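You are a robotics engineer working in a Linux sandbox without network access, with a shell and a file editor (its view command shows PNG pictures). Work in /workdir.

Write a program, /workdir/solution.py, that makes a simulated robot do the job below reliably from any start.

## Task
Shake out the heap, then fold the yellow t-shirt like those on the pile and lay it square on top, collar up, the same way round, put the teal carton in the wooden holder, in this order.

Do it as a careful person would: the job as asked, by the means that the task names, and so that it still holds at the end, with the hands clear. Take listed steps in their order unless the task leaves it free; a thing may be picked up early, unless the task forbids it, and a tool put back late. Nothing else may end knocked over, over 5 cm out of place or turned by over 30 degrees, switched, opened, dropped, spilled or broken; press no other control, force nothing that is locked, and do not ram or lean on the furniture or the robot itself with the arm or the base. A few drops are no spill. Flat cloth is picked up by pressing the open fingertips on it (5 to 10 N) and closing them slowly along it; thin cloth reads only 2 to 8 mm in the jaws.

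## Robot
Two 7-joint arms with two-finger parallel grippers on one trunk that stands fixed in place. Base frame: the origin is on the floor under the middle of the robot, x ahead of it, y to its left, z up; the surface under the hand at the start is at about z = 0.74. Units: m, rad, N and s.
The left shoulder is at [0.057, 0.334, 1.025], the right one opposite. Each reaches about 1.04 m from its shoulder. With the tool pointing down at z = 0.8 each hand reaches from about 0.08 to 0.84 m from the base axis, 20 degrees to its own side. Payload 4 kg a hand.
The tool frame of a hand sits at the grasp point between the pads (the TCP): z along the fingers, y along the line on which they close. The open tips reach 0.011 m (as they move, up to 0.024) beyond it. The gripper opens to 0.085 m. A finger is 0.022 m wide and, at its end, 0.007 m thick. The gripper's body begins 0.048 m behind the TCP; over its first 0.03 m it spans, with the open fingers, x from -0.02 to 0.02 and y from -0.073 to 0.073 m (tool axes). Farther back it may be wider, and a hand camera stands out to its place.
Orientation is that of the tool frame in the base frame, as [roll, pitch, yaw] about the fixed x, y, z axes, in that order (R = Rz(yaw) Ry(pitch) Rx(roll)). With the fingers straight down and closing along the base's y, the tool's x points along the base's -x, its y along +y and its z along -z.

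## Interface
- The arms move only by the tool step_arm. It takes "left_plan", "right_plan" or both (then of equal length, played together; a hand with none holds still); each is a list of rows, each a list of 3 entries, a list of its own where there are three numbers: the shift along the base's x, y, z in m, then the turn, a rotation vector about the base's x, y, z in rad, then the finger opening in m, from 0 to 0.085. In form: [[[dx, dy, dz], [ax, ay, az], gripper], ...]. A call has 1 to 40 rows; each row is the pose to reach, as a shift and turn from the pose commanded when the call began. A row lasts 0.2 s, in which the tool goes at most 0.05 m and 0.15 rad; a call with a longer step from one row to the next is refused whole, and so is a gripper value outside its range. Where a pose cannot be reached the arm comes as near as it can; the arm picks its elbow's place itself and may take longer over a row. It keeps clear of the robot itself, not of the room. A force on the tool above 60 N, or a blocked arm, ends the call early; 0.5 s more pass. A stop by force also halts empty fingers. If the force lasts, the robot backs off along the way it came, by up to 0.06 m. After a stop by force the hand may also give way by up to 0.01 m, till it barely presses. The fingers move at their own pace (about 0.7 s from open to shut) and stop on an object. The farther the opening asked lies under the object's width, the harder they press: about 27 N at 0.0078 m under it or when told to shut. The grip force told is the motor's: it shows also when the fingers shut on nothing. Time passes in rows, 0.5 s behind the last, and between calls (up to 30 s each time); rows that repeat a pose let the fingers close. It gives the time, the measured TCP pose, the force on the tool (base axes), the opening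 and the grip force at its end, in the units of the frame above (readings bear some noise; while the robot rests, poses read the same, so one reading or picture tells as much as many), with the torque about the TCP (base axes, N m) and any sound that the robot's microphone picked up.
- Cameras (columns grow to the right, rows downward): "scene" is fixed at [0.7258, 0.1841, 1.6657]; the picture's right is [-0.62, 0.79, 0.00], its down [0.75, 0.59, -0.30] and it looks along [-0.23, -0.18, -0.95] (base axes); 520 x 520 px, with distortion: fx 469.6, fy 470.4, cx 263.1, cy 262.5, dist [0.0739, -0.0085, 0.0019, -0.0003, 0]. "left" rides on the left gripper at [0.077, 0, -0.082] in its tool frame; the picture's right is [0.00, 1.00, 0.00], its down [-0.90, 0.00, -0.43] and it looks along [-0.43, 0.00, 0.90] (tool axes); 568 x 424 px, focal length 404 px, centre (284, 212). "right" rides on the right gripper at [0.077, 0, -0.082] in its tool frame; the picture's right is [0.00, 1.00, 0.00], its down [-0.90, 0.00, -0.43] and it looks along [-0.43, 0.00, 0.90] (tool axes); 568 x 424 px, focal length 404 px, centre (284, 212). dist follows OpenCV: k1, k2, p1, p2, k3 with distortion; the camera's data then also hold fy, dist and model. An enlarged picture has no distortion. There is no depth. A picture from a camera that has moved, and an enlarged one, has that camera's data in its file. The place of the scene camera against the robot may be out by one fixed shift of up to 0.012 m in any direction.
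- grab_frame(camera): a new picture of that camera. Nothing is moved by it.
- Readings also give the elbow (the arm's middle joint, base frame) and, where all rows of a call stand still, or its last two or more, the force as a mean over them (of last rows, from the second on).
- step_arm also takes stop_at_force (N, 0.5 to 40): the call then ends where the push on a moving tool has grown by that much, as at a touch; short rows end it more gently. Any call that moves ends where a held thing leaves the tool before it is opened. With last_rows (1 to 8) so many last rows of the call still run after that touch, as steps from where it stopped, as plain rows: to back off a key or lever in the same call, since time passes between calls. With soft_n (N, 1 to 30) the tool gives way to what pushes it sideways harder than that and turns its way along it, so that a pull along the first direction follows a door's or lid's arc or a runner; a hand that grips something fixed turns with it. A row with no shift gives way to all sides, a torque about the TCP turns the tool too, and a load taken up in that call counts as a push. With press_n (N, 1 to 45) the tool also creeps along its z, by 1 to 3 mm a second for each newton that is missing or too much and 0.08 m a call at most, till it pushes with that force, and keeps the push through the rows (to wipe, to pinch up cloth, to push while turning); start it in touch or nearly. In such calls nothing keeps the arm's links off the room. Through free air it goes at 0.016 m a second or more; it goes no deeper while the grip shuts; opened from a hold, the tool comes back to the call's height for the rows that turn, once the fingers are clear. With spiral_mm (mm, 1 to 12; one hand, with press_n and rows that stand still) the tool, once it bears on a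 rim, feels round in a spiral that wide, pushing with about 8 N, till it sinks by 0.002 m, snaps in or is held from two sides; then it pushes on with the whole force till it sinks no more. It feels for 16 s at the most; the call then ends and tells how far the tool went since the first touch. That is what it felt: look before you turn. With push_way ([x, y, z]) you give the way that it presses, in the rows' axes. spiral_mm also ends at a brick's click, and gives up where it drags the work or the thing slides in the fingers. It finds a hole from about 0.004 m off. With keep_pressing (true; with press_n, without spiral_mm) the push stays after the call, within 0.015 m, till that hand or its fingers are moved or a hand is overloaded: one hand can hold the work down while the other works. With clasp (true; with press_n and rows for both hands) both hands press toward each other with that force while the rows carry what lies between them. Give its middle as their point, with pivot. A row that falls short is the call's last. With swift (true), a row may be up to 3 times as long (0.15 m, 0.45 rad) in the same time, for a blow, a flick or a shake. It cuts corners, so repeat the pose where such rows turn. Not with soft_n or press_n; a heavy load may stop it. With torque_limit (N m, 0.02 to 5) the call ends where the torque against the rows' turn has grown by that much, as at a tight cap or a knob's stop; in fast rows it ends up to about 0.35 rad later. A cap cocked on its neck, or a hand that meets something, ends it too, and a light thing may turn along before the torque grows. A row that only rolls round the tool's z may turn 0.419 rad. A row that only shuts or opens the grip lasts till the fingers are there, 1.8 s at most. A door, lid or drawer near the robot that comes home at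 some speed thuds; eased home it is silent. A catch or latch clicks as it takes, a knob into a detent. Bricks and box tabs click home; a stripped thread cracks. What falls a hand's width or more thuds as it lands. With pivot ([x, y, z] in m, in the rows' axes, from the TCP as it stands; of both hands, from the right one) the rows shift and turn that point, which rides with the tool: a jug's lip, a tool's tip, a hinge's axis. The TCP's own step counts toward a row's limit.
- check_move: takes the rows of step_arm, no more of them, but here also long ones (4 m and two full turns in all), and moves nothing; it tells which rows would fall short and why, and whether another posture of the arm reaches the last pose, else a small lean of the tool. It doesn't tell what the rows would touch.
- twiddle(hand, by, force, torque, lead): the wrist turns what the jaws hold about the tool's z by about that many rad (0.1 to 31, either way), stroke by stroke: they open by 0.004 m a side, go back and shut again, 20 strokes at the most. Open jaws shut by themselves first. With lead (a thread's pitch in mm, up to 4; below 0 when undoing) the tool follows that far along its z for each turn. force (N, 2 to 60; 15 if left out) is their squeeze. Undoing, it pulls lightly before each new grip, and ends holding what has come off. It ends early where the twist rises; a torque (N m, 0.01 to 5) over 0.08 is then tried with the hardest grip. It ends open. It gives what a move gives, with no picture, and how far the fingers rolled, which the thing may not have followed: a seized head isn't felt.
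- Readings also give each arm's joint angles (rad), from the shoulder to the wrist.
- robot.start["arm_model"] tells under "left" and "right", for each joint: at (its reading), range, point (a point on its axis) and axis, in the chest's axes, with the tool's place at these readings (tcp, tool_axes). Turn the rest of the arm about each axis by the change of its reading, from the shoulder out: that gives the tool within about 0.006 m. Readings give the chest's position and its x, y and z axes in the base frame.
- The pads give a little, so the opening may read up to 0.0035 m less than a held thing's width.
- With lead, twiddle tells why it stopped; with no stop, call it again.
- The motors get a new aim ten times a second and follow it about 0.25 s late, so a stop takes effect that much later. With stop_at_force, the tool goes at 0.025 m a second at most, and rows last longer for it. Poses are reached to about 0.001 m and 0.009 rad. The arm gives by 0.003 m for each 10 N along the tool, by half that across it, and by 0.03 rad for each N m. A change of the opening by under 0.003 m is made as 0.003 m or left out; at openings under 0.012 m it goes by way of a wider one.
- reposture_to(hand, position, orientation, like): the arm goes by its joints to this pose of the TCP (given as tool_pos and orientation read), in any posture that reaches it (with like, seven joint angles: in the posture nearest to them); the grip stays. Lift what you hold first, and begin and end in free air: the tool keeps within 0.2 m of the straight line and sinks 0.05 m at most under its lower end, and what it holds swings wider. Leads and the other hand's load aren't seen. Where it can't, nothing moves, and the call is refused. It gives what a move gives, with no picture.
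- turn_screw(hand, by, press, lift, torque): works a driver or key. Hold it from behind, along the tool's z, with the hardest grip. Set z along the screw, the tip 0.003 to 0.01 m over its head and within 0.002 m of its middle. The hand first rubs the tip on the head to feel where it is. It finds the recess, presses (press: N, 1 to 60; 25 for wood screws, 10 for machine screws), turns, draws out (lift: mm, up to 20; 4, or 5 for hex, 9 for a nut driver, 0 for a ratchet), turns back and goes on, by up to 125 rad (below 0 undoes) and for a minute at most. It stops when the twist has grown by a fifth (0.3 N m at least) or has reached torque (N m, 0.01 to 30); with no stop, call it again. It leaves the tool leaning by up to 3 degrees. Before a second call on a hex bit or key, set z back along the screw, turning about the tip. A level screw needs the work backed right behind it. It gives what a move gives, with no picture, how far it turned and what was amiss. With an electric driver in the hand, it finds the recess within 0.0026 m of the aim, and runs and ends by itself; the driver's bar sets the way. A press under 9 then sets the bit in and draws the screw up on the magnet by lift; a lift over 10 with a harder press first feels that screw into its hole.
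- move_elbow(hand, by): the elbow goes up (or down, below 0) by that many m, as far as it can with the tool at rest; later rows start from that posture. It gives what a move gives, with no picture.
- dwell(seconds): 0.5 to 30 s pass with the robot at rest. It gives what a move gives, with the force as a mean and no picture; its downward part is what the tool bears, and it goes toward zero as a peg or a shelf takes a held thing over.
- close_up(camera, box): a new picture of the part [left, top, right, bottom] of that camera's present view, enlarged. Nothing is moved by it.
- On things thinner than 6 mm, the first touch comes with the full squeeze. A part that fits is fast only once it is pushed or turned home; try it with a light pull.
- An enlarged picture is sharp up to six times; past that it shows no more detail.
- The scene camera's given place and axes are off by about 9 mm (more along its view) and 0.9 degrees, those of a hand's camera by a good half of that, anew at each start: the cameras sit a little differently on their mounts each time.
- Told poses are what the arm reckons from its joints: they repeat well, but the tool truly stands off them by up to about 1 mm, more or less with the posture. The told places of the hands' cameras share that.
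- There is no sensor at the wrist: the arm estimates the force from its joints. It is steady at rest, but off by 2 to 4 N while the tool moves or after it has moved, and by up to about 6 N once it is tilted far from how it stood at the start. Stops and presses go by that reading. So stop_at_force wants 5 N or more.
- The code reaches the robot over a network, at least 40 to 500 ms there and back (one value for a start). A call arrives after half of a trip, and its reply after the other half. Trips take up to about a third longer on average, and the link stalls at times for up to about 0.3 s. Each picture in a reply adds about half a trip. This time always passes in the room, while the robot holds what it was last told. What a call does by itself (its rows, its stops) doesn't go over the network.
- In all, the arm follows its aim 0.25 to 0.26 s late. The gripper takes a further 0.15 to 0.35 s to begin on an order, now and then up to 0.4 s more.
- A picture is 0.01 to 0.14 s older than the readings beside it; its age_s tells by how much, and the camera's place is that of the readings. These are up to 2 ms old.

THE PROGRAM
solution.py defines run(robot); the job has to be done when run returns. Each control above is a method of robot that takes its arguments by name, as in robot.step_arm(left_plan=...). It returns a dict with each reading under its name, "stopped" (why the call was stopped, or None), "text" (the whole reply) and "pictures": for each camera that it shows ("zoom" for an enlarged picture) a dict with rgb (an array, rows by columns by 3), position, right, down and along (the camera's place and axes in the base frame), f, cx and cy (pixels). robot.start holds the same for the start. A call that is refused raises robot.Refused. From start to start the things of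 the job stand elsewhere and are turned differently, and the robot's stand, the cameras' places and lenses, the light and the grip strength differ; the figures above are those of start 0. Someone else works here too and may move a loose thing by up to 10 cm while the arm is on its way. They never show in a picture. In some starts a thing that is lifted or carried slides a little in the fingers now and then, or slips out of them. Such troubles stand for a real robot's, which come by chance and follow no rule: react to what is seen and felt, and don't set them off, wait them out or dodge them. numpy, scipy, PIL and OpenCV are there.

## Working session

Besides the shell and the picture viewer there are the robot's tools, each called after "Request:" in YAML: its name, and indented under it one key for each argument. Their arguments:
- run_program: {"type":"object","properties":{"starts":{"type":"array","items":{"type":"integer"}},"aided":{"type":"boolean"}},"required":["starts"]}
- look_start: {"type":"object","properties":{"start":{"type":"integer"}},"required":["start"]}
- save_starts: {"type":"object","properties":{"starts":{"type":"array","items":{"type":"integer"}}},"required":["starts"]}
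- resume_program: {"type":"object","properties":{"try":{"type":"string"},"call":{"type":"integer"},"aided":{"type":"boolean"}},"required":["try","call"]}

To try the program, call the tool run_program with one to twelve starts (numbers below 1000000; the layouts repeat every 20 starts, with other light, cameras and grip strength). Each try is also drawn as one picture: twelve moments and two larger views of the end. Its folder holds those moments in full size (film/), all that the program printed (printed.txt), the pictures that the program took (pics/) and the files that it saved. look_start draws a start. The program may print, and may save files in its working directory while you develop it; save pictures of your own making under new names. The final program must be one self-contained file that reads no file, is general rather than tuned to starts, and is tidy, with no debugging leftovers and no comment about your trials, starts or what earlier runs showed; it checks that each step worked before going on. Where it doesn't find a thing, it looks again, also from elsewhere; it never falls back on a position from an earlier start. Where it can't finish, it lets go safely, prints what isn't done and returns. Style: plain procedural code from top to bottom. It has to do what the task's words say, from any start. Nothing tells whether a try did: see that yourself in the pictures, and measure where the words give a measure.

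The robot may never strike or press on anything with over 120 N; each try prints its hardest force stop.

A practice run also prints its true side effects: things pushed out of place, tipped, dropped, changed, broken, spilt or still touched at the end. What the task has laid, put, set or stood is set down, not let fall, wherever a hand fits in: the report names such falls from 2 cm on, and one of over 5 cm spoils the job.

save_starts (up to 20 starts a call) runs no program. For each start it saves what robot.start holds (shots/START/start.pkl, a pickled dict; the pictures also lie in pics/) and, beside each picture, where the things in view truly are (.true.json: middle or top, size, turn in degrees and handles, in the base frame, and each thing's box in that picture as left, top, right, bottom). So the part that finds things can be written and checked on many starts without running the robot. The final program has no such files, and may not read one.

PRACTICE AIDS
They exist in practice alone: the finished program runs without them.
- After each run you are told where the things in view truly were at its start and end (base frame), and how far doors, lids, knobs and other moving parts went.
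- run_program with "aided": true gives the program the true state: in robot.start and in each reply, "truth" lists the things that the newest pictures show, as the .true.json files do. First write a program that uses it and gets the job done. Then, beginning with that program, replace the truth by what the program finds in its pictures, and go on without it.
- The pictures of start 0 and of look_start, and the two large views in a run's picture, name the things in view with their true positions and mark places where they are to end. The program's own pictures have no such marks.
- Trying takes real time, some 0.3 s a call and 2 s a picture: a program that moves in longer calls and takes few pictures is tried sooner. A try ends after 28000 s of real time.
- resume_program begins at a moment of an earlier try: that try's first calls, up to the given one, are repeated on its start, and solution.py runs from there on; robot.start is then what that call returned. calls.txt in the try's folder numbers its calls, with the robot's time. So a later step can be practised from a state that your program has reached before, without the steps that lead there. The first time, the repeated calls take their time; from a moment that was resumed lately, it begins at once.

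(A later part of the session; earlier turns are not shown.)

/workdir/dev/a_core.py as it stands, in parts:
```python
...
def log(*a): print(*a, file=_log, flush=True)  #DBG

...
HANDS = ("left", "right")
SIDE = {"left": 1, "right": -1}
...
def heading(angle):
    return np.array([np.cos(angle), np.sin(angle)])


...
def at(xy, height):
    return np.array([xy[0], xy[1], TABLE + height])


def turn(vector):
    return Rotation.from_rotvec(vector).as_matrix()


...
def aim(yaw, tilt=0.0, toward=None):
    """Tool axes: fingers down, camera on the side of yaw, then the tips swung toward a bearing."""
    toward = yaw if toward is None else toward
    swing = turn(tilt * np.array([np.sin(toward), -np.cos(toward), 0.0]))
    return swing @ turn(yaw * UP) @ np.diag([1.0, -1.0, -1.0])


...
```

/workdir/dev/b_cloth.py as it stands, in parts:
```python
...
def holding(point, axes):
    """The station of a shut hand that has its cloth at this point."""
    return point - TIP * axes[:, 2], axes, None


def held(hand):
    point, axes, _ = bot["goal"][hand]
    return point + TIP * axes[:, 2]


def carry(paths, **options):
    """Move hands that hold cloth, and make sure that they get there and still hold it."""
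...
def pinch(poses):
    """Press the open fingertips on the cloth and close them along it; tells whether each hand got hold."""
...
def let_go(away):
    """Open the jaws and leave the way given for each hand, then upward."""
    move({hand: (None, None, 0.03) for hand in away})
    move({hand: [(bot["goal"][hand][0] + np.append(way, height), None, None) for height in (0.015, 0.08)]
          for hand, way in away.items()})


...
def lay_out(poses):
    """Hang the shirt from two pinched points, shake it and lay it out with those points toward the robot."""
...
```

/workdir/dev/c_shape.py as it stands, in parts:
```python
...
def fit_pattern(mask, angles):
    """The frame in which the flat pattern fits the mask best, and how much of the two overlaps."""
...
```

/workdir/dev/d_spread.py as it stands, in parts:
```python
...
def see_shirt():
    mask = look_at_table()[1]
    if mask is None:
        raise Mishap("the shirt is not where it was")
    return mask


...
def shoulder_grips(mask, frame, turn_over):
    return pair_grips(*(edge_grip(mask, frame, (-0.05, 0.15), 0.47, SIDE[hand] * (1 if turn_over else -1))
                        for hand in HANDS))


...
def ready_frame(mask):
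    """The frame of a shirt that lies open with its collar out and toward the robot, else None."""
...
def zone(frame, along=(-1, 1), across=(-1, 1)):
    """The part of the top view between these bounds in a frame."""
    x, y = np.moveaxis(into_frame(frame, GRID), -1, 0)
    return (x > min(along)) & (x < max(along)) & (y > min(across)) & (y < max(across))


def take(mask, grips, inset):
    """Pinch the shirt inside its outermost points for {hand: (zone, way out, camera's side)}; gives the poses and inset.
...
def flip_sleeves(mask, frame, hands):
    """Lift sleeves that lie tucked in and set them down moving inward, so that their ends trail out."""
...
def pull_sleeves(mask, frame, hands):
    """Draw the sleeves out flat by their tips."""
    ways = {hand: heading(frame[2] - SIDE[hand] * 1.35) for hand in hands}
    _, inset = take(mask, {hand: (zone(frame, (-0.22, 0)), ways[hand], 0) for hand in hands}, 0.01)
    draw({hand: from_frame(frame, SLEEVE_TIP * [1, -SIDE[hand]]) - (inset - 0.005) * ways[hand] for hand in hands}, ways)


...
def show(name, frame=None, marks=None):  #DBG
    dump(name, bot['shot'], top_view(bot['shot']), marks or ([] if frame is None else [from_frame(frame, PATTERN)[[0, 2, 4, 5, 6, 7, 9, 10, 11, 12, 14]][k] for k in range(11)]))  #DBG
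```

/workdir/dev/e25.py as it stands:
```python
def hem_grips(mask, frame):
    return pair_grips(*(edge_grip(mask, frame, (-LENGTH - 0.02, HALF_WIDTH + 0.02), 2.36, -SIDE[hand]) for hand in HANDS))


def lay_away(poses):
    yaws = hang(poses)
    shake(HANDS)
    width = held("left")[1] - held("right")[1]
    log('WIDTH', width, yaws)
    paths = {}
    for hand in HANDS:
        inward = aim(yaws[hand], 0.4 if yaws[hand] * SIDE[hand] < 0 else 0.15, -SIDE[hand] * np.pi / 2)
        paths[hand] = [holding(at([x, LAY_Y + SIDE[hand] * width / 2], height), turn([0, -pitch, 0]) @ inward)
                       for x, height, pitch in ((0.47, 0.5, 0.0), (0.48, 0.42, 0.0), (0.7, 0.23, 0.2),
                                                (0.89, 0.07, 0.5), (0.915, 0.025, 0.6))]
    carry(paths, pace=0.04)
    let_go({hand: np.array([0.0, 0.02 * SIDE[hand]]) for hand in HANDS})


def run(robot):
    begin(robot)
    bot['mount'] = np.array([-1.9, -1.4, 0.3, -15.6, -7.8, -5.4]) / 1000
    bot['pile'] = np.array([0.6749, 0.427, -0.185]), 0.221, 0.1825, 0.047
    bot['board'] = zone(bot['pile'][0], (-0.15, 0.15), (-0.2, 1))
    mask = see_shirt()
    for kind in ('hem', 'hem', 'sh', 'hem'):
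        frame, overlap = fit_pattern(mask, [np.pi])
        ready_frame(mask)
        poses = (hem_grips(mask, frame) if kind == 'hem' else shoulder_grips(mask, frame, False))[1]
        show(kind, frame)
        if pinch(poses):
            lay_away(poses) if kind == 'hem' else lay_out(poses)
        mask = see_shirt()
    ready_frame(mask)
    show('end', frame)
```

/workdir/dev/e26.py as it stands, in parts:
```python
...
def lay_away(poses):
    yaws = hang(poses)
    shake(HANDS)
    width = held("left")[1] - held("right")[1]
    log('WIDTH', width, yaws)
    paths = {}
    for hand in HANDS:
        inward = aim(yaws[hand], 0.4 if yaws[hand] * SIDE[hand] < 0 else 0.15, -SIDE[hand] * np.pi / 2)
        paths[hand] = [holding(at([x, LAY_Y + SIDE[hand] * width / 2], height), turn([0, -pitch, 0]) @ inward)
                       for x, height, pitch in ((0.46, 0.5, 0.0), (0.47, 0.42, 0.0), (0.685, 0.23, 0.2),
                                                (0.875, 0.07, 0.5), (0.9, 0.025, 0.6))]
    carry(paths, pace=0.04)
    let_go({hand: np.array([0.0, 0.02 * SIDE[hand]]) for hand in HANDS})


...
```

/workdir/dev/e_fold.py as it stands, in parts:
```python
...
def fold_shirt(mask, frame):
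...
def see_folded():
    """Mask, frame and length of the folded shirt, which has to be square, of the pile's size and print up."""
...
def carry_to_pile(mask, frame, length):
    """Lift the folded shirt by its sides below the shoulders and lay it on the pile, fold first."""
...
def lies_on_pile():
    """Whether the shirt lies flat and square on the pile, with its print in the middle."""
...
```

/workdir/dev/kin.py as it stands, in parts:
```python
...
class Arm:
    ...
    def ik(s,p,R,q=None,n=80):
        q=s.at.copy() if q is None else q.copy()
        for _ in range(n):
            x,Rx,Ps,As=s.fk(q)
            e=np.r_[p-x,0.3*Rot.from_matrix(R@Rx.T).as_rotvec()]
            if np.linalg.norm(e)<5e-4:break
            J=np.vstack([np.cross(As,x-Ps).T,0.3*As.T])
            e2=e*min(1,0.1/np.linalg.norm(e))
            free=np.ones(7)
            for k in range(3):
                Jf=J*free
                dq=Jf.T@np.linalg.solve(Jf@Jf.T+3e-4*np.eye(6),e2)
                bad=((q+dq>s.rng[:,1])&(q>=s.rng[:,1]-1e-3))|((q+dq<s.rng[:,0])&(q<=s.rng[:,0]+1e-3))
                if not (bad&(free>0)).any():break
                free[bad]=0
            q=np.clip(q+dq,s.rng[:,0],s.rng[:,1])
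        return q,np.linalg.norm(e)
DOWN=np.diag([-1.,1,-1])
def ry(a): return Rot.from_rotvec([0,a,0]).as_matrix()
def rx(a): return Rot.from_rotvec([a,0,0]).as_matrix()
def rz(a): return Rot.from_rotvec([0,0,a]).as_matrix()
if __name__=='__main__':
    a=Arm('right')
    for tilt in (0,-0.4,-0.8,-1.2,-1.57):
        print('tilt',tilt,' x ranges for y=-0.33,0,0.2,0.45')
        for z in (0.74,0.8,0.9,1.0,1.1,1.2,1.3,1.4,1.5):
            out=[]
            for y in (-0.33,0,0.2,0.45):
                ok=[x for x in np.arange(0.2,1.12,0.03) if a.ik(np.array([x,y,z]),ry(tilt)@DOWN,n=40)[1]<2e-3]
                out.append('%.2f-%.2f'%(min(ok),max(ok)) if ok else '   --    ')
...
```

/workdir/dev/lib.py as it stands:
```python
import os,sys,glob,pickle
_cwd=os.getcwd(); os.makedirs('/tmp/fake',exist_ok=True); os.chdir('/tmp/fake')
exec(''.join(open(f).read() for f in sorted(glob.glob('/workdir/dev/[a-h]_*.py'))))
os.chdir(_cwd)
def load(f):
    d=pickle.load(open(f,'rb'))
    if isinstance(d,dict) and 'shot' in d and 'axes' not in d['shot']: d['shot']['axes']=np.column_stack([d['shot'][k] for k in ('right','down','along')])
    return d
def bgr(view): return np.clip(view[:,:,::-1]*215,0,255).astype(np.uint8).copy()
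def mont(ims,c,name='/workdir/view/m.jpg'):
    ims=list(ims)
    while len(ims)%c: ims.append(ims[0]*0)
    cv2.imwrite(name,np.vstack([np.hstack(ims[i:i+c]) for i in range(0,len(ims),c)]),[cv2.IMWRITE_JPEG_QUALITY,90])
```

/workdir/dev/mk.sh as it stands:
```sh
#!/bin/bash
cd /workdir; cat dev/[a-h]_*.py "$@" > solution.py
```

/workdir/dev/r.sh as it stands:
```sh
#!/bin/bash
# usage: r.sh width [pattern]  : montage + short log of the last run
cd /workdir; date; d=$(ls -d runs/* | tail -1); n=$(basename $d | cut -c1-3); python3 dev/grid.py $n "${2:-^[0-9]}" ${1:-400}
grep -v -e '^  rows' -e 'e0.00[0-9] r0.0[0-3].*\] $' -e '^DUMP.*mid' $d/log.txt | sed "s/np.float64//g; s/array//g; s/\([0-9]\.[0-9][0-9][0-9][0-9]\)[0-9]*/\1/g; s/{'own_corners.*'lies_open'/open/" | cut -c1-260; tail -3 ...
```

View /workdir/view/m.jpg

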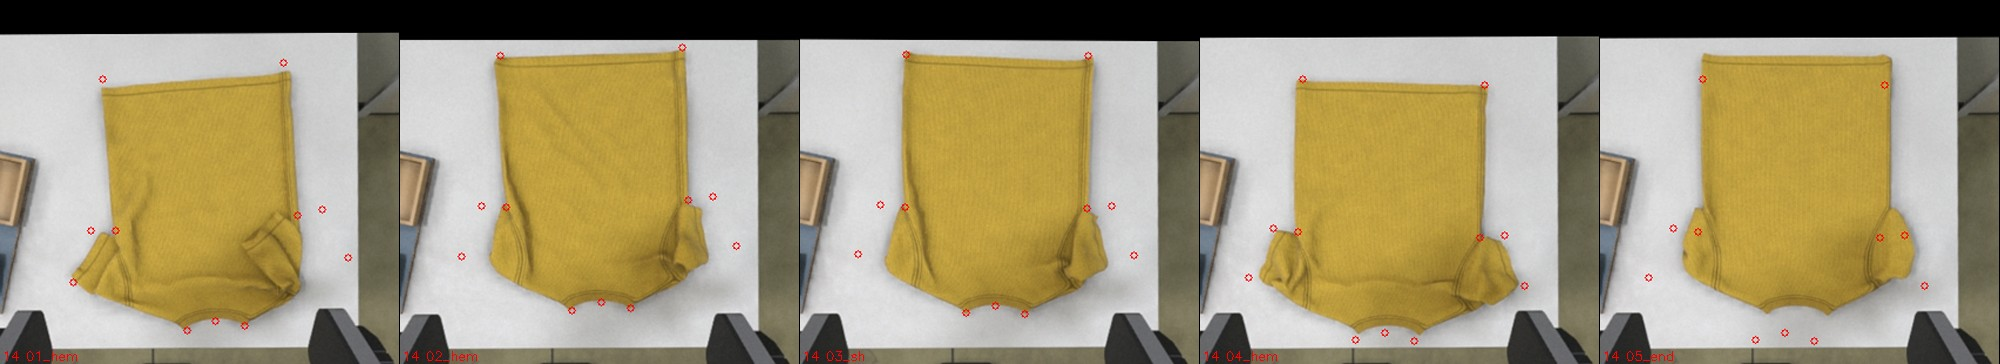

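```bash
cd /workdir; python3 dev/done.py 031; grep -h FOLDED runs/031_start*/log.txt | sed 's/np.float64//g; s/\([0-9]\.[0-9][0-9][0-9]\)[0-9]*/\1/g' | cut -c1-330
python3 - <<'EOF'
s=open('/workdir/dev/e25.py').read()
head=s[:s.index("    for kind in")]
head=head.replace("((0.47, 0.5, 0.0), (0.48, 0.42, 0.0), (0.7, 0.23, 0.2),","((0.46, 0.5, 0.0), (0.47, 0.42, 0.0), (0.685, 0.23, 0.2),").replace("(0.89, 0.07, 0.5), (0.915, 0.025, 0.6)","(0.875, 0.07, 0.5), (0.9, 0.025, 0.6)")
open('/workdir/dev/e26.py','w').write(head+'''    frame, overlap = fit_pattern(mask, [np.pi])
    poses = hem_grips(mask, frame)[1]
    if pinch(poses):
        lay_away(poses)
    mask = see_shirt()
    frame = ready_frame(mask)
    show('flat', frame)
    if VARIANT == 'B':
        flip_sleeves(mask, frame, HANDS)
        mask = see_shirt()
        show('flip', frame)
        pull_sleeves(mask, frame, HANDS)
        mask = see_shirt()
        frame = ready_frame(mask)
        show('pull', frame)
    fold_shirt(mask, frame)
    carry_to_pile(*see_folded())
    log(lies_on_pile())

VARIANT = 'A'
''')
EOF
bash dev/mk.sh dev/e26.py
```

```text
0 pile err [0.    0.001] 0.02 [0.222 0.184 0.04 ] x [-0.114 -0.075  0.076  0.112] y [-0.133 -0.086  0.05   0.094] neck [ 0.103 -0.046] 0.83
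1 pile err [-0.002  0.002] 0.02 [0.22  0.183 0.043] x [-0.093 -0.089  0.103  0.104] y [-0.095 -0.084  0.088  0.091] neck [ 0.111 -0.006] 0.828
2 pile err [-0.001  0.002] 0.01 [0.222 0.183 0.045] x [-0.105 -0.093  0.103  0.108] y [-0.105 -0.091  0.087  0.095] neck [ 0.109 -0.013] 0.828
3 pile err [-0.001  0.   ] 0.01 [0.221 0.182 0.046] x [-0.097 -0.092  0.1    0.103] y [-0.091 -0.089  0.083  0.091] neck [ 0.111 -0.004] 0.832
4 pile err [-0.001  0.001] 0.01 [0.22  0.182 0.048] x [-0.119 -0.107  0.084  0.095] y [-0.115 -0.082  0.069  0.082] neck [ 0.102 -0.023] 0.828
7 pile err [-0.001  0.001] -0.0 [0.218 0.18  0.045] x [-0.096 -0.09   0.084  0.099] y [-0.088 -0.086  0.088  0.096] neck [0.102 0.01 ] 0.832
13 pile err [-0.001  0.001] -0.01 [0.22  0.182 0.047] x [-0.093 -0.087  0.107  0.109] y [-0.092 -0.08   0.073  0.095] neck [ 0.111 -0.024] 0.838
15 pile err [-0.001  0.001] -0.01 [0.22  0.183 0.045] x [-0.1   -0.097  0.097  0.114] y [-0.089 -0.083  0.086  0.105] neck [0.114 0.012] 0.829
16 pile err [-0.001  0.001] 0.0 [0.222 0.183 0.048] x [-0.1   -0.099  0.102  0.105] y [-0.101 -0.089  0.078  0.09 ] neck [ 0.109 -0.018] 0.831
FOLDED [ 0.793 -0.078  0.056] 0.229 0.193 0.909 -0.004 ({'corners': [[-0.111, 0.098], [-0.113, -0.085], [0.101, -0.098], [0.105, 0.072]], 'own_corners': [[0.047, 0.04], [0.03, -0.031], [0.003, -0.004], [0.008, -0.007]], 'neck': [0.105, -0.018]}, 0.777)
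FOLDED [ 0.745 -0.076   0.104] 0.236 0.175 0.931 -0.003 ({'corners': [[-0.114, 0.089], [-0.117, -0.086], [0.11, -0.087], [0.106, 0.077]], 'own_corners': [[0.054, 0.026], [0.046, -0.024], [0.015, 0.004], [0.022, -0.032]], 'neck': [0.111, -0.01]}, 0.774)
FOLDED [ 0.754 -0.059       0.        ] 0.231 0.181 0.891 -0.006 ({'corners': [[-0.117, -0.082], [0.113, -0.087], [0.111, 0.052], [-0.102, 0.094]], 'own_corners': [[0.049, 0.027], [0.051, -0.044], [-0.023, -0.029], [0.004, 0.011]], 'neck': [0.107, -0.034]}, 0.782)
FOLDED [ 0.805 -0.101  0.089] 0.238 0.182 0.911 0.011 ({'corners': [[-0.119, 0.088], [-0.108, -0.082], [0.111, -0.073], [0.109, 0.09]], 'own_corners': [[0.035, 0.02], [0.031, -0.031], [0.033, 0.039], [0.023, 0.009]], 'neck': [0.114, 0.001]}, 0.777)
FOLDED [ 0.775 -0.032 -0.032] 0.237 0.180 0.941 -0.007 ({'corners': [[-0.117, -0.091], [0.11, -0.093], [0.11, 0.071], [-0.117, 0.088]], 'own_corners': [[0.042, 0.029], [0.044, -0.008], [0.027, 0.041], [0.027, -0.029]], 'neck': [0.117, -0.021]}, 0.773)
FOLDED [ 0.760 -0.078  0.103] 0.231 0.195 0.911 0.001 ({'corners': [[-0.11, 0.094], [-0.11, -0.09], [0.109, -0.097], [0.115, 0.069]], 'own_corners': [[0.048, 0.029], [0.055, -0.053], [-0.003, 0.012], [0.025, -0.025]], 'neck': [0.104, -0.021]}, 0.774)
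FOLDED [ 0.792 -0.088  0.163] 0.230 0.175 0.942 0.002 ({'corners': [[-0.113, 0.086], [-0.108, -0.086], [0.103, -0.088], [0.105, 0.085]], 'own_corners': [[0.049, 0.02], [0.055, -0.02], [0.004, 0.029], [0.025, -0.027]], 'neck': [0.113, -0.007]}, 0.773)
FOLDED [ 0.761 -0.087  0.097] 0.240 0.181 0.915 -0.007 ({'corners': [[-0.118, 0.079], [-0.115, -0.084], [0.108, -0.09], [0.102, 0.077]], 'own_corners': [[0.044, 0.03], [0.047, -0.007], [0.001, 0.015], [0.009, -0.027]], 'neck': [0.115, -0.008]}, 0.779)
FOLDED [ 0.769 -0.110  0.118] 0.224 0.178 0.930 0.003 ({'corners': [[-0.107, 0.087], [-0.112, -0.087], [0.103, -0.083], [0.099, 0.076]], 'own_corners': [[0.057, 0.003], [0.06, -0.035], [0.017, -0.023], [0.017, -0.024]], 'neck': [0.108, -0.0]}, 0.785)
```

Request:
resume_program:
  try: "031_start14"
  call: 87
  aided: true

```text
start 14: the program ran to its end; ended at 362 s after 55 calls; force stops 0; side effects: none; picture: runs/033_start14/film.png
truly, at the start (base frame, m): yellow t-shirt middle [0.656, 0.073, 0.772], its own corners (two of the hem, then the upper outer ends) [[0.66, -0.006, 0.741], [0.651, 0.066, 0.741], [0.754, 0.123, 0.741], [0.579, 0.019, 0.741]], the middle of its top edge [0.678, 0.157, 0.745], 20% lying open; teal carton middle [0.572, 0.281, 0.763], turned -98.0 degrees; wooden holder top [0.714, 0.25, 0.753], turned -102.0 degrees; pile board middle [0.672, 0.384, 0.753], turned -102.0 degrees; folded yellow t-shirt middle [0.675, 0.424, 0.78], turned -101.0 degrees; folded yellow t-shirt middle [0.685, 0.422, 0.759], turned -104.0 degrees
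truly, at the end (base frame, m): yellow t-shirt middle [0.66, 0.429, 0.806], its own corners (two of the hem, then the upper outer ends) [[0.734, 0.442, 0.799], [0.687, 0.347, 0.807], [0.662, 0.408, 0.796], [0.673, 0.482, 0.8]], the middle of its top edge [0.767, 0.409, 0.792], 26% lying open; teal carton middle [0.572, 0.281, 0.763], turned -98.0 degrees; wooden holder top [0.714, 0.25, 0.753], turned -102.0 degrees; folded yellow t-shirt middle [0.675, 0.424, 0.78], turned -101.0 degrees; folded yellow t-shirt middle [0.685, 0.422, 0.759], turned -104.0 degrees; pile board middle [0.672, 0.384, 0.753], turned -102.0 degrees
```

```bash
cd /workdir; bash dev/r.sh 400
```

```text
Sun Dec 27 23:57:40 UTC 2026
  late [([ 0.004, -0.001,  0.014]), ([ 0.003, -0.   ,  0.01 ])]
  l t=253.0 w9 [0.669 0.082 1.275] e0.105 r0.02 0.0012 [0.2, 0.0, 0.8] [0.2, 0.5, -0.5, 0.6, 0.3, 1.4, 1.1] stopped in row 7 (right hand): the force on the tool changed by as much as was asked; the 
  r t=253.0 w9 [ 0.67  -0.219  1.274] e0.106 r0.01 0.0016 [0.5, 5.6, -0.9] [0.1, 0.5, -0.2, 0.6, 0.1, 1.6, 1.4] stopped in row 7 (right hand): the force on the tool changed by as much as was asked; the 
WIDTH 0.2821 {'left': (-1.5707), 'right': (1.5707)}
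READY angle 0.05 body 1.000 misfit 0.0016 along -0.005 across -0.003 turn -0.02 beyond 0.006
DUMP 01_flat open: 0.88, 'top_z': 0.794}
  late [([-0.004,  0.002, -0.022]), ([-0.   , -0.002, -0.002])]
POSES {'right': ((0.2), (0.4), 0.0032), 'left': ((-0.43), (0.6), 0.002)}
DUMP 02_side open: 0.69, 'top_z': 0.794}
STICKS -1 0.0091
POSES {'left': ((-0.34), (0.6), 0.0028), 'right': ((0.61), (0.7), 0.0024)}
DUMP 03_side open: 0.48, 'top_z': 0.786}
STICKS 1 -0.0079
COLLAR [ 0.5724 -0.0782   0.0546] -0.0366 0.3706 0.2796 [0.002, 0.004]
DUMP 04_folded open: 0.27, 'top_z': 0.779}
FOLDED [ 0.7872 -0.0672  0.0980] 0.2427 0.1767 0.8869 -0.0125 ({'corners': [[-0.124, 0.089], [-0.126, -0.088], [0.104, -0.073], [0.093, 0.078]], 'own_corners': [[0.048, 0.029], [0.036, -0.063], [-0.019, -0.017], [-0.032, 0.057]], 'neck': [0.099, 0.004]}, 0.779
HOLDS {'left': ([0.0423, 0.0579]), 'right': ([ 0.0376, -0.0590])} 0.2427 [0.0068, 0.0084]
posture right 357.8 [-0.066, 0.274, -0.017, 1.597, -0.005, 1.119, 0.047]
DUMP 05_done open: 0.26, 'top_z': 0.836}
DONE beyond 0.005 print -0.050 -0.011 height 0.038 ({'corners': [[-0.116, -0.08], [0.087, -0.097], [0.096, 0.077], [-0.092, 0.092]], 'own_corners': [[0.055, 0.026], [0.027, -0.076], [-0.009, -0.021], [-0.012, 0.054]], 'neck': [0.094, -0.001]}, 0.836)
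True
140 360.0 s grab_frame
```

View /workdir/view/m.jpg

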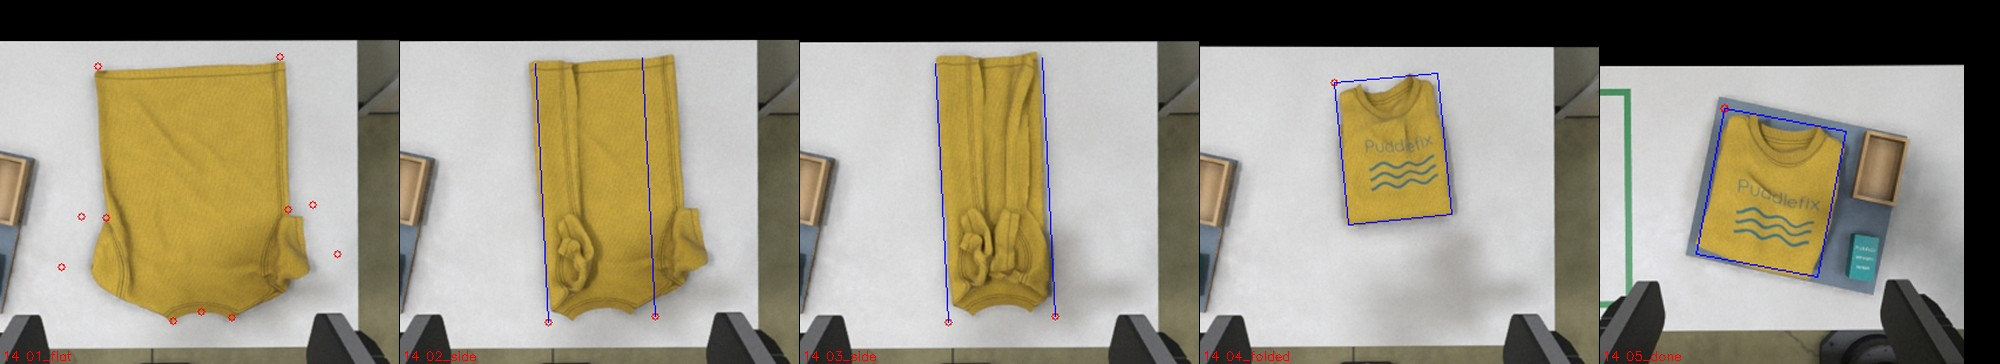

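```bash
cd /workdir; sed -i "s/^VARIANT = 'A'/VARIANT = 'B'/" dev/e26.py; bash dev/mk.sh dev/e26.py
```

```text
(no output)
```

Request:
resume_program:
  try: "031_start14"
  call: 87
  aided: true

```text
start 14: the program crashed; ended at 300 s after 30 calls; force stops 0; side effects: none; picture: runs/034_start14/film.png
truly, at the start (base frame, m): yellow t-shirt middle [0.656, 0.073, 0.772], its own corners (two of the hem, then the upper outer ends) [[0.66, -0.006, 0.741], [0.651, 0.066, 0.741], [0.754, 0.123, 0.741], [0.579, 0.019, 0.741]], the middle of its top edge [0.678, 0.157, 0.745], 20% lying open; teal carton middle [0.572, 0.281, 0.763], turned -98.0 degrees; wooden holder top [0.714, 0.25, 0.753], turned -102.0 degrees; pile board middle [0.672, 0.384, 0.753], turned -102.0 degrees; folded yellow t-shirt middle [0.675, 0.424, 0.78], turned -101.0 degrees; folded yellow t-shirt middle [0.685, 0.422, 0.759], turned -104.0 degrees
truly, at the end (base frame, m): yellow t-shirt middle [0.664, -0.049, 0.746], its own corners (two of the hem, then the upper outer ends) [[0.867, 0.107, 0.745], [0.865, -0.179, 0.751], [0.605, -0.293, 0.741], [0.543, 0.145, 0.741]], the middle of its top edge [0.503, -0.066, 0.742], 83% lying open; teal carton middle [0.572, 0.281, 0.763], turned -98.0 degrees; wooden holder top [0.714, 0.25, 0.753], turned -102.0 degrees
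Traceback (most recent call last):
  File "solution.py", line 1324, in run
    fold_shirt(mask, frame)
    ~~~~~~~~~~^^^^^^^^^^^^^
  File "solution.py", line 954, in fold_shirt
    fold_side(mask, frame, side, width)
    ~~~~~~~~~^^^^^^^^^^^^^^^^^^^^^^^^^^
  File "solution.py", line 922, in fold_side
    poses, _ = take(mask, {near: (zone(frame, (-0.128, -0.118)), heading(frame[2] + side * np.pi / 2), 0),
                                  ~~~~^^^^^^^^^^^^^^^^^^^^^^^^^
  File "solution.py", line 827, in zone
    x, y = np.moveaxis(into_frame(frame, GRID), -1, 0)
                       ~~~~~~~~~~^^^^^^^^^^^^^
  File "solution.py", line 604, in into_frame
    along = heading(frame[2])
                    ~~~~~^^^
TypeError: 'NoneType' object is not subscriptable
```

```bash
cd /workdir; bash dev/r.sh 400 | grep -v "stopped in"
```

```text
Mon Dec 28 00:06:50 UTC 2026
WIDTH 0.2830 {'left': (-1.5707), 'right': (1.5707)}
READY angle 0.07 body 0.996 misfit 0.0018 along -0.003 across -0.004 turn -0.00 beyond 0.006
DUMP 01_flat open: 0.89, 'top_z': 0.77}
DUMP 02_flip open: 0.78, 'top_z': 0.785}
READY angle 0.09 body 0.869 misfit 0.0025 along -0.003 across -0.001 turn 0.01 beyond 0.011
DUMP 03_pull open: 0.83, 'top_z': 0.77}
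115 298.2 s step_arm
    along = heading(frame[2])
                    ~~~~~^^^
TypeError: 'NoneType' object is not subscriptable
```

View /workdir/view/m.jpg

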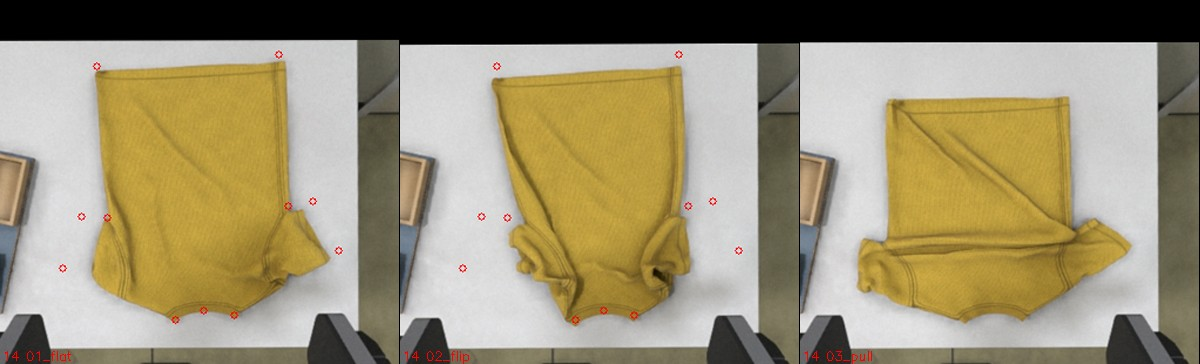

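```bash
cd /workdir; for f in 13 14 15 16 17 18 19 20 21; do echo "--- e$f"; grep -v -e '^$' -e "bot\['" -e 'begin(' dev/e$f.py | cut -c1-190 | head -32; done
```

```text
--- e13
def true_pile(robot):
    pile = max((t for t in robot.grab_frame(camera='scene')['truth'] if t['name'].startswith('folded')), key=lambda t: t['centre'][2])
    return np.array([*pile['centre'][:2], np.radians(pile['yaw'] + 90)])
def see_pile(pf):
    move({'left': (np.array([0.52, 0.42, 1.12]), aim(0, 0.55), OPEN), 'right': rest_pose('right')}, pace=0.09)
    shot = picture('left')
    dump('look', shot, top_view(shot, 0.07), [from_frame(pf, np.array([[1, 1], [1, -1], [-1, -1], [-1, 1], [1, 1]]) * [0.1145, 0.0945])], pile=1)
    dump('mid', shot)
def run(robot):
    pf = true_pile(robot)
    mask = look()
    frame, fit = fit_pattern(mask, [np.pi])
    mask = fold_sides(mask, frame, 0.0945)
    fold_hem(mask, 0.229)
    mask = look()
    log(box_frame(mask, 0))
    carry_to_pile(mask, pf, 0.051)
    see_pile(pf)
--- e14
def snap(name):
    pickle.dump(dict(shot=r['pictures']['left'], truth=r['truth']), open(name + '.pkl', 'wb'))
    return {t['name']: t for t in r['truth']}
def run(robot):
    settle_posture('left')
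    move({'left': (np.array([0.53, 0.33, 1.15]), aim(0, 0.5), OPEN)}, pace=0.09)
    t = snap('a')
    move({'left': (np.array([0.53, 0.47, 1.15]), aim(0, 0.5), OPEN)}, pace=0.09)
    snap('b')
    c, h = t['teal carton'], t['wooden holder']
    move({'left': (at(c['centre'], 0.13), aim(np.radians(c['yaw'])), OPEN)}, pace=0.09)
    snap('c')
    move({'left': (at(h['top'], 0.13), aim(np.radians(h['yaw'])), OPEN)}, pace=0.09)
    snap('h')
--- e15
def run(robot):
    for hand in HANDS:
        settle_posture(hand)
    calibrate("right", (0.63, 0.03))
    shot = look_from("right", (0.62, 0.05), 0.5, aim(0, 0.55))
    calibrate("left", (0.63, 0.3))
    stow_carton()
--- e16
def run(robot):
    mask = see_shirt()
    frame = ready_frame(mask)
    show('flat', frame)
    mask, frame = smooth_sleeves(mask, frame)
    mask = fold_shirt(mask, frame)
    carry_to_pile(mask)
    survey_pile([(0.61, 0.3)])
--- e17
def pull_hem(mask, frame):
    pinch_far_corners(mask, wrap(frame[2] + np.pi), 0.014)
    carry({hand: [holding(at(spot, 0.015), attitude(hand)) for spot in (held(hand), from_frame(frame, [-LENGTH, -SIDE[hand] * 0.146]))] for hand in HANDS}, pace=0.015)
    let_go({hand: 0.015 * heading(frame[2] + np.pi) for hand in HANDS})
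def run(robot):
    mask = see_shirt()
    frame = fit_pattern(mask, [np.pi])[0]
    frame[:2] = find_shoulders(mask)[0][:2]
    pull_hem(mask, frame)
    mask = see_shirt()
    frame = ready_frame(mask)
    show('flat', frame)
    mask = fold_shirt(mask, frame)
    carry_to_pile(mask)
    survey_pile([(0.61, 0.3)])
--- e18
def run(robot):
    calibrate((0.63, 0.3))
    mask = see_shirt()
    frame = ready_frame(mask)
    show('flat', frame)
    mask = fold_shirt(mask, frame)
    carry_to_pile(mask)
    survey_pile([(0.61, 0.3)])
--- e19
def run(robot):
    mask = see_shirt()
    frame = ready_frame(mask)
    show('flat', frame)
    mask = fold_shirt(mask, frame)
    carry_to_pile(mask)
    result()
--- e20
def snap(name):
    t = [t for t in r['truth'] if t['name'] == 'yellow t-shirt']
    log(name, [{k: t[0][k] for k in ('own_corners', 'neck', 'top_z', 'corners')}] if t else '')
def run(robot):
    shot = picture()
    view = top_view(shot, 0.012)
    mask = blobs(yellow(view) & (GRID[..., 1] < 0.25), 0.01)[0]
    frame, length, width = box_frame(mask, 0.0)
    log(frame, length, width)
    OPENING, ROLL, INSET, PRESS, HALF = 0.05, 0.25, 0.018, 8, 0.066
    poses = {}
    for hand in HANDS:
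        y = SIDE[hand] * HALF
        edge = farthest(mask & zone(frame, across=(y - 0.005, y + 0.005)), -heading(frame[2]))
        spot = edge + INSET * heading(frame[2])
        axes = turn(-ROLL * np.append(left_of(heading(frame[2])), 0)) @ aim(frame[2] + np.pi / 2, 0.5 if hand == 'right' else -0.1)
        poses[hand] = at(spot, 0) - fingertips(axes, OPENING) + OPENING / 2 * np.sin(ROLL) * UP, axes
        log(hand, edge, poses[hand][0], axes[:, 2])
    move({h: [(poses[h][0] + o, poses[h][1], OPENING) for o in ([0, 0.05 * SIDE[h], 0.14], 0.07 * UP)] for h in HANDS}, pace=0.09)
    move({h: (poses[h][0] + 0.012 * UP, None, None) for h in HANDS}, pace=0.03)
    move({hand: [(None, None, OPENING), (None, None, OPENING), (None, None, 0.0)] for hand in poses}, press_n=PRESS, push_way=[0, 0, -1])
    snap('pinched')
    start = {h: held(h) for h in HANDS}
    carry({h: [holding(start[h] + [x, 0, z], poses[h][1]) for x, z in ((0.015, 0.06), (0.06, 0.14), (0.14, 0.2), (0.16, 0.3))] for h in HANDS}, pace=0.03)
    snap('lifted')
    half = np.linalg.norm(held("left") - held("right")) / 2
    end = 0.09
    def stations(path):
        out = {h: [] for h in HANDS}
        for along, height in path:
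            pts = {h: at(from_frame(pile, [along, SIDE[h] * half]), height) for h in HANDS}
            out['left'].append(holding(pts['left'], aim(pile[2] + np.pi / 2, 0.1, -np.pi / 2)))
--- e21
def run(robot):
    shot = picture()
    view = top_view(shot, 0.012)
    mask = blobs(yellow(view) & (GRID[..., 1] < 0.25), 0.01)[0]
    frame, length, _ = box_frame(mask, 0.0)
    take_far_corners(mask, frame[2])
    half, end = np.linalg.norm(held("left") - held("right")) / 2, length / 2
    def stations(frame, path):
        return {hand: [holding(at(from_frame(frame, [along, SIDE[hand] * half]), height), flipping(hand, frame[2], share))
                       for along, height, share in path] for hand in HANDS}
    carry(stations(frame, [(end - 0.03, 0.06, 0.1), (end - 0.08, 0.15, 0.3), (end - 0.15, 0.21, 0.5)]), pace=0.03)
    snap('half')
    carry(stations(frame, [(end - 0.16, top + length + 0.03, 0.5)]), pace=0.03)
    snap('up')
    carry(stations(pile, [(end - 0.01, top + length + 0.03, 0.5)]), pace=0.03, rest=3)
    snap('over')
    carry(stations(pile, [(end - 0.01, top + length - 0.03, 0.5), (0, top + end + 0.01, 0.75),
                          (-end + 0.03, top + 0.045, 1), (-end + 0.01, top + 0.02, 1)]), pace=0.02)
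    snap('laid')
    let_go({hand: 0.035 * heading(pile[2] + SIDE[hand] * 0.75 * np.pi) for hand in HANDS})
    result()
```

```bash
cd /workdir; python3 - <<'EOF'
s=open('/workdir/dev/e26.py').read()
head=s[:s.index("    frame, overlap = fit_pattern(mask, [np.pi])\n    poses")]
head=head.replace("def run(robot):",'''def flip2(mask, frame, hands, path, across=0.16):
    inward = {hand: heading(frame[2] + SIDE[hand] * np.pi / 2) for hand in hands}
    poses, _ = take(mask, {hand: (zone(frame, across=-SIDE[hand] * np.array([across - 0.005, across + 0.005])),
                                  heading(frame[2] - SIDE[hand] * 0.5), SIDE[hand] * np.pi / 2) for hand in hands}, 0.01)
    carry({hand: [holding(at(held(hand)[:2] - back * heading(frame[2]) + across * inward[hand], height),
                          turn([SIDE[hand] * roll, 0, 0]) @ poses[hand][1])
                  for back, across, height, roll in path] for hand in hands}, pace=0.025)
    let_go({hand: 0.0 * inward[hand] for hand in hands})


def run(robot):''')
open('/workdir/dev/e27.py','w').write(head+'''    for k in range(3):
        frame, overlap = fit_pattern(mask, [np.pi])
        if pinch(hem_grips(mask, frame)[1]):
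            lay_away(hem_grips(mask, frame)[1])
        mask = see_shirt()
        frame = ready_frame(mask)
        show('flat', frame)
        if k == 0:
            flip2(mask, frame, HANDS, ((0.015, 0.015, 0.06, 0), (0.04, 0.02, 0.105, 0), (0.04, 0.02, 0.105, 0), (0.025, 0.035, 0.08, 0), (0.005, 0.075, 0.025, 0), (0.003, 0.07, 0.012, 0), (0, 0, 0.012, 0)))
        elif k == 1:
            for hand in HANDS:
                flip2(mask, frame, [hand], ((0.01, 0.01, 0.05, 0.2), (0.025, 0.015, 0.09, 0.8), (0.025, 0.015, 0.09, 0.8), (0.015, 0.025, 0.06, 0.8), (0.005, 0.04, 0.025, 0.6), (0, 0, 0.014, 0.2)))
        else:
            poses = shoulder_grips(mask, frame, False)[1]
            if pinch(poses):
                lay_out(poses)
        mask = see_shirt()
        ready_frame(mask)
        show('after', frame)
''')
EOF
bash dev/mk.sh dev/e27.py; python3 -c "
exec(open('/workdir/dev/lib.py').read())
print(turn([0.8,0,0])@aim(0)[:,2])"
```

```text
[ 0.          0.71735609 -0.69670671]
```

Request:
resume_program:
  try: "031_start14"
  call: 87
  aided: true

```text
start 14: the program crashed; ended at 371 s after 62 calls; force stops 0; side effects: none; picture: runs/035_start14/film.png
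truly, at the start (base frame, m): yellow t-shirt middle [0.656, 0.073, 0.772], its own corners (two of the hem, then the upper outer ends) [[0.66, -0.006, 0.741], [0.651, 0.066, 0.741], [0.754, 0.123, 0.741], [0.579, 0.019, 0.741]], the middle of its top edge [0.678, 0.157, 0.745], 20% lying open; teal carton middle [0.572, 0.281, 0.763], turned -98.0 degrees; wooden holder top [0.714, 0.25, 0.753], turned -102.0 degrees; pile board middle [0.672, 0.384, 0.753], turned -102.0 degrees; folded yellow t-shirt middle [0.675, 0.424, 0.78], turned -101.0 degrees; folded yellow t-shirt middle [0.685, 0.422, 0.759], turned -104.0 degrees
truly, at the end (base frame, m): yellow t-shirt middle [0.688, -0.096, 0.748], its own corners (two of the hem, then the upper outer ends) [[0.79, -0.127, 0.766], [0.768, -0.259, 0.77], [0.587, -0.266, 0.745], [0.632, 0.092, 0.741]], the middle of its top edge [0.522, -0.083, 0.743], 67% lying open; teal carton middle [0.572, 0.281, 0.763], turned -98.0 degrees; wooden holder top [0.714, 0.25, 0.753], turned -102.0 degrees
Traceback (most recent call last):
  File "solution.py", line 1332, in run
    poses = shoulder_grips(mask, frame, False)[1]
            ~~~~~~~~~~~~~~^^^^^^^^^^^^^^^^^^^^
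  File "solution.py", line 746, in shoulder_grips
    return pair_grips(*(edge_grip(mask, frame, (-0.05, 0.15), 0.47, SIDE[hand] * (1 if turn_over else -1))
  File "solution.py", line 746, in <genexpr>
    return pair_grips(*(edge_grip(mask, frame, (-0.05, 0.15), 0.47, SIDE[hand] * (1 if turn_over else -1))
                        ~~~~~~~~~^^^^^^^^^^^^^^^^^^^^^^^^^^^^^^^^^^^^^^^^^^^^^^^^^^^^^^^^^^^^^^^^^^^^^^^^^
  File "solution.py", line 722, in edge_grip
    out = heading(frame[2] + side * angle)
                  ~~~~~^^^
TypeError: 'NoneType' object is not subscriptable
```

```bash
cd /workdir; bash dev/r.sh 330 | grep -v "stopped in"
```

```text
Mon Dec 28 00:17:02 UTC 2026
WIDTH 0.2780 {'left': (-1.5707), 'right': (1.5707)}
READY angle 0.06 body 0.999 misfit 0.0012 along -0.003 across -0.003 turn -0.01 beyond 0.008
DUMP 01_flat open: 0.89, 'top_z': 0.781}
READY angle 0.07 body 0.999 misfit 0.0014 along -0.009 across 0.007 turn -0.01 beyond 0.006
DUMP 02_after open: 0.89, 'top_z': 0.774}
  late [([ 0.002, -0.   ,  0.014]), ([0.001, 0.001, 0.012])]
WIDTH 0.2824 {'left': (-1.5707), 'right': (1.5707)}
READY angle 0.02 body 0.998 misfit 0.0013 along -0.003 across -0.002 turn -0.00 beyond 0.006
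DUMP 03_flat open: 0.89, 'top_z': 0.783}
READY angle 0.02 body 0.998 misfit 0.0018 along -0.004 across -0.001 turn -0.03 beyond 0.008
DUMP 04_after open: 0.91, 'top_z': 0.774}
  late [([ 0.001, -0.002,  0.006]), ([0.003, 0.   , 0.013])]
WIDTH 0.2727 {'left': (-1.5707), 'right': (1.5707)}
READY angle -0.04 body 0.712 misfit 0.0017 along -0.002 across 0.010 turn 0.05 beyond 0.027
DUMP 05_flat open: 0.67, 'top_z': 0.778}
147 367.9 s step_arm
    out = heading(frame[2] + side * angle)
                  ~~~~~^^^
TypeError: 'NoneType' object is not subscriptable
```

View /workdir/view/m.jpg

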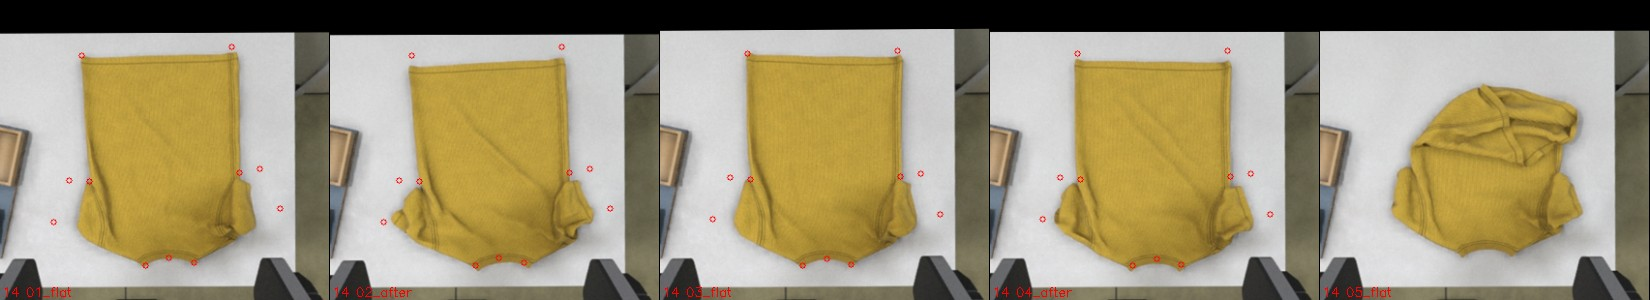

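```bash
cd /workdir; grep -v rows runs/035_start14/log.txt | tail -26 | cut -c1-150
```

```text
  late [array([ 0.001, -0.002,  0.006]), array([0.003, 0.   , 0.013])]
  l t=345.9 w3 [0.904 0.077 0.833] e0.001 r0.01 0.0352 [-0.9, 2.0, 1.8] [0.0, 1.4, -0.9, 0.5, 0.5, 0.8, 0.5] 
  r t=345.9 w3 [ 0.901 -0.225  0.833] e0.002 r0.00 0.0356 [0.1, 1.1, 0.3] [-0.1, 1.3, -0.2, 0.5, -0.2, 0.9, 0.9] 
  l t=347.3 w3 [0.904 0.077 0.767] e0.002 r0.01 0.0352 [-0.3, 4.0, 2.4] [0.0, 1.5, -0.8, 0.5, 0.5, 0.7, 0.5] 
  r t=347.3 w3 [ 0.901 -0.226  0.768] e0.002 r0.01 0.0356 [0.8, 1.4, -0.1] [-0.1, 1.4, -0.2, 0.5, -0.2, 0.9, 0.9] 
  l t=349.2 w10 [0.904 0.075 0.767] e0.003 r0.01 0.0016 [-1.5, 2.7, 6.3] [0.0, 1.5, -0.9, 0.5, 0.5, 0.7, 0.5] 
  r t=349.2 w10 [ 0.902 -0.225  0.767] e0.002 r0.00 0.0024 [-0.3, 2.6, 6.5] [-0.1, 1.4, -0.3, 0.5, -0.2, 0.9, 0.9] 
  l t=353.0 w19 [0.67  0.07  1.274] e0.004 r0.00 0.0016 [-0.3, 2.0, 2.2] [0.2, 0.6, -0.8, 0.6, 0.6, 1.5, 1.0] 
  r t=353.0 w19 [ 0.67  -0.206  1.273] e0.005 r0.01 0.002 [0.7, 1.7, -0.6] [0.2, 0.5, -0.1, 0.6, 0.1, 1.6, 1.3] 
  l t=354.6 w6 [0.67  0.077 1.276] e0.110 r0.01 0.0016 [-0.5, 0.4, 0.8] [0.1, 0.6, -0.8, 0.6, 0.6, 1.5, 1.0] stopped in row 5 (right hand): the force 
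  r t=354.6 w6 [ 0.669 -0.214  1.272] e0.111 r0.00 0.002 [-0.4, 3.2, -2.2] [0.1, 0.5, -0.1, 0.6, 0.1, 1.6, 1.4] stopped in row 5 (right hand): the for
  l t=355.4 w3 [0.67  0.072 1.274] e0.002 r0.00 0.0016 [-0.2, 3.5, 0.8] [0.1, 0.6, -0.8, 0.6, 0.6, 1.5, 1.0] 
  r t=355.4 w3 [ 0.67  -0.209  1.273] e0.001 r0.00 0.002 [0.2, 1.1, -2.0] [0.1, 0.5, -0.1, 0.6, 0.1, 1.6, 1.3] 
  l t=359.3 w18 [0.67  0.072 1.274] e0.001 r0.00 0.0016 [-1.3, 1.2, 1.0] [0.1, 0.6, -0.8, 0.6, 0.6, 1.5, 1.0] 
  r t=359.3 w18 [ 0.669 -0.209  1.273] e0.001 r0.00 0.002 [-0.8, 2.8, -0.6] [0.1, 0.5, -0.1, 0.6, 0.1, 1.6, 1.3] 
WIDTH 0.27277053934379314 {'left': np.float64(-1.5707963267948966), 'right': np.float64(1.5707963267948966)}
  l t=365.2 w25 [0.89  0.075 0.78 ] e0.001 r0.01 0.0016 [-0.4, 3.0, 1.5] [-0.0, 1.4, -0.7, 0.7, 0.6, 0.5, 1.3] 
  r t=365.2 w25 [ 0.89  -0.215  0.781] e0.001 r0.01 0.002 [0.6, 2.7, -1.0] [-0.1, 1.2, -0.3, 0.8, -0.3, 0.5, 2.0] 
  l t=366.6 w6 [0.89  0.075 0.779] e0.001 r0.01 0.0304 [-0.1, 4.7, 1.6] [-0.0, 1.4, -0.7, 0.8, 0.6, 0.5, 1.3] 
  r t=366.6 w6 [ 0.89  -0.215  0.781] e0.001 r0.01 0.03 [0.6, 1.6, -0.8] [-0.1, 1.2, -0.3, 0.9, -0.3, 0.5, 2.0] 
  l t=367.9 w5 [0.889 0.092 0.86 ] e0.003 r0.00 0.0304 [0.3, 0.2, 1.7] [-0.0, 1.2, -0.8, 0.8, 0.6, 0.6, 1.3] 
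  r t=367.9 w5 [ 0.889 -0.233  0.861] e0.002 r0.00 0.03 [0.1, 4.2, -1.6] [-0.1, 1.1, -0.3, 0.8, -0.3, 0.7, 2.0] 
  l t=371.2 w8 [ 0.556 -0.039  1.248] e0.002 r0.00 0.0848 [0.8, 2.5, 1.4] [0.9, 0.5, 0.3, 0.7, 0.2, 1.6, -0.7] 
  r t=371.2 w8 [ 0.52  -0.351  1.031] e0.001 r0.01 0.0852 [0.0, 1.3, 0.9] [0.4, 0.3, 0.6, 1.6, -0.2, 1.1, 0.2] 
READY angle -0.04 body 0.712 misfit 0.0017 along -0.002 across 0.010 turn 0.05 beyond 0.027
DUMP 05_flat {'own_corners': [[0.79, -0.127, 0.766], [0.768, -0.259, 0.77], [0.587, -0.266, 0.745], [0.632, 0.092, 0.741]], 'neck': [0.522, -0.083, 0.
```

View /workdir/runs/035_start14/05_flat.png

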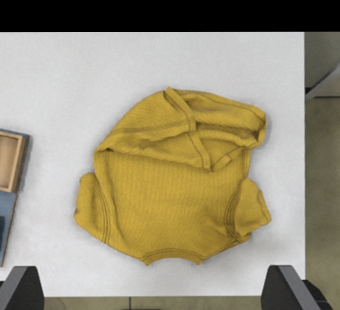

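```bash
cd /workdir; python3 - <<'EOF'
exec(open('/workdir/dev/lib.py').read())
ims=[]
for s in (0,2,4,13,16):
    d=f'/workdir/runs/031_start{s}'
    fs=sorted(glob.glob(d+'/[0-9]*.png'))
    k=[i for i,f in enumerate(fs) if 'done' in f][-1]
    for f in fs[k-4:k+1]:
        i=cv2.imread(f); c=np.zeros((310,340,3),np.uint8); c[:i.shape[0],:i.shape[1]]=i
        c=cv2.resize(c[20:,20:320],None,fx=1.25,fy=1.25,interpolation=cv2.INTER_CUBIC)
        cv2.putText(c,f'{s} '+os.path.basename(f)[:-4],(2,14),0,0.5,(0,0,255),1); ims.append(c)
mont(ims,5)
EOF
for s in 0 2 4 13 16; do grep -e HOLDS -e COLLAR runs/031_start$s/log.txt | tail -2 | sed 's/np.float64//g; s/array//g; s/\([0-9]\.[0-9][0-9][0-9][0-9]\)[0-9]*/\1/g'; done
```

```text
COLLAR [ 0.5925 -0.0796 -0.0058] -0.0442 0.3513 0.2619 [0.004, 0.0044]
HOLDS {'left': ([0.0368 , 0.0665]), 'right': ([ 0.0356, -0.0705])} 0.2298 [0.0056, 0.006]
COLLAR [ 0.5497 -0.0965  0.0657] -0.0384 0.3727 0.2830 [0.0033, 0.0029]
HOLDS {'left': ([0.0372, 0.0705]), 'right': ([ 0.0361, -0.0717])} 0.2311 [0.0068, 0.0048]
COLLAR [ 0.5508 -0.0990   0.0546] -0.0462 0.3645 0.2715 [0.0032, 0.0027]
HOLDS {'left': ([0.0394 , 0.0660]), 'right': ([ 0.0413, -0.0643])} 0.2401 [0.0065, 0.0043]
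COLLAR [ 0.5469 -0.0610 -0.0223] -0.0438 0.3673 0.2749 [0.0028, 0.0021]
HOLDS {'left': ([0.0343, 0.0590]), 'right': ([ 0.0358, -0.0663])} 0.2319 [0.0073, 0.0073]
COLLAR [ 0.5596 -0.0406  -0.0033] -0.0401 0.3720 0.2821 [0.0044, 0.0044]
HOLDS {'left': ([0.0394, 0.0645 ]), 'right': ([ 0.0399, -0.0636])} 0.2376 [0.0073, 0.0064]
```

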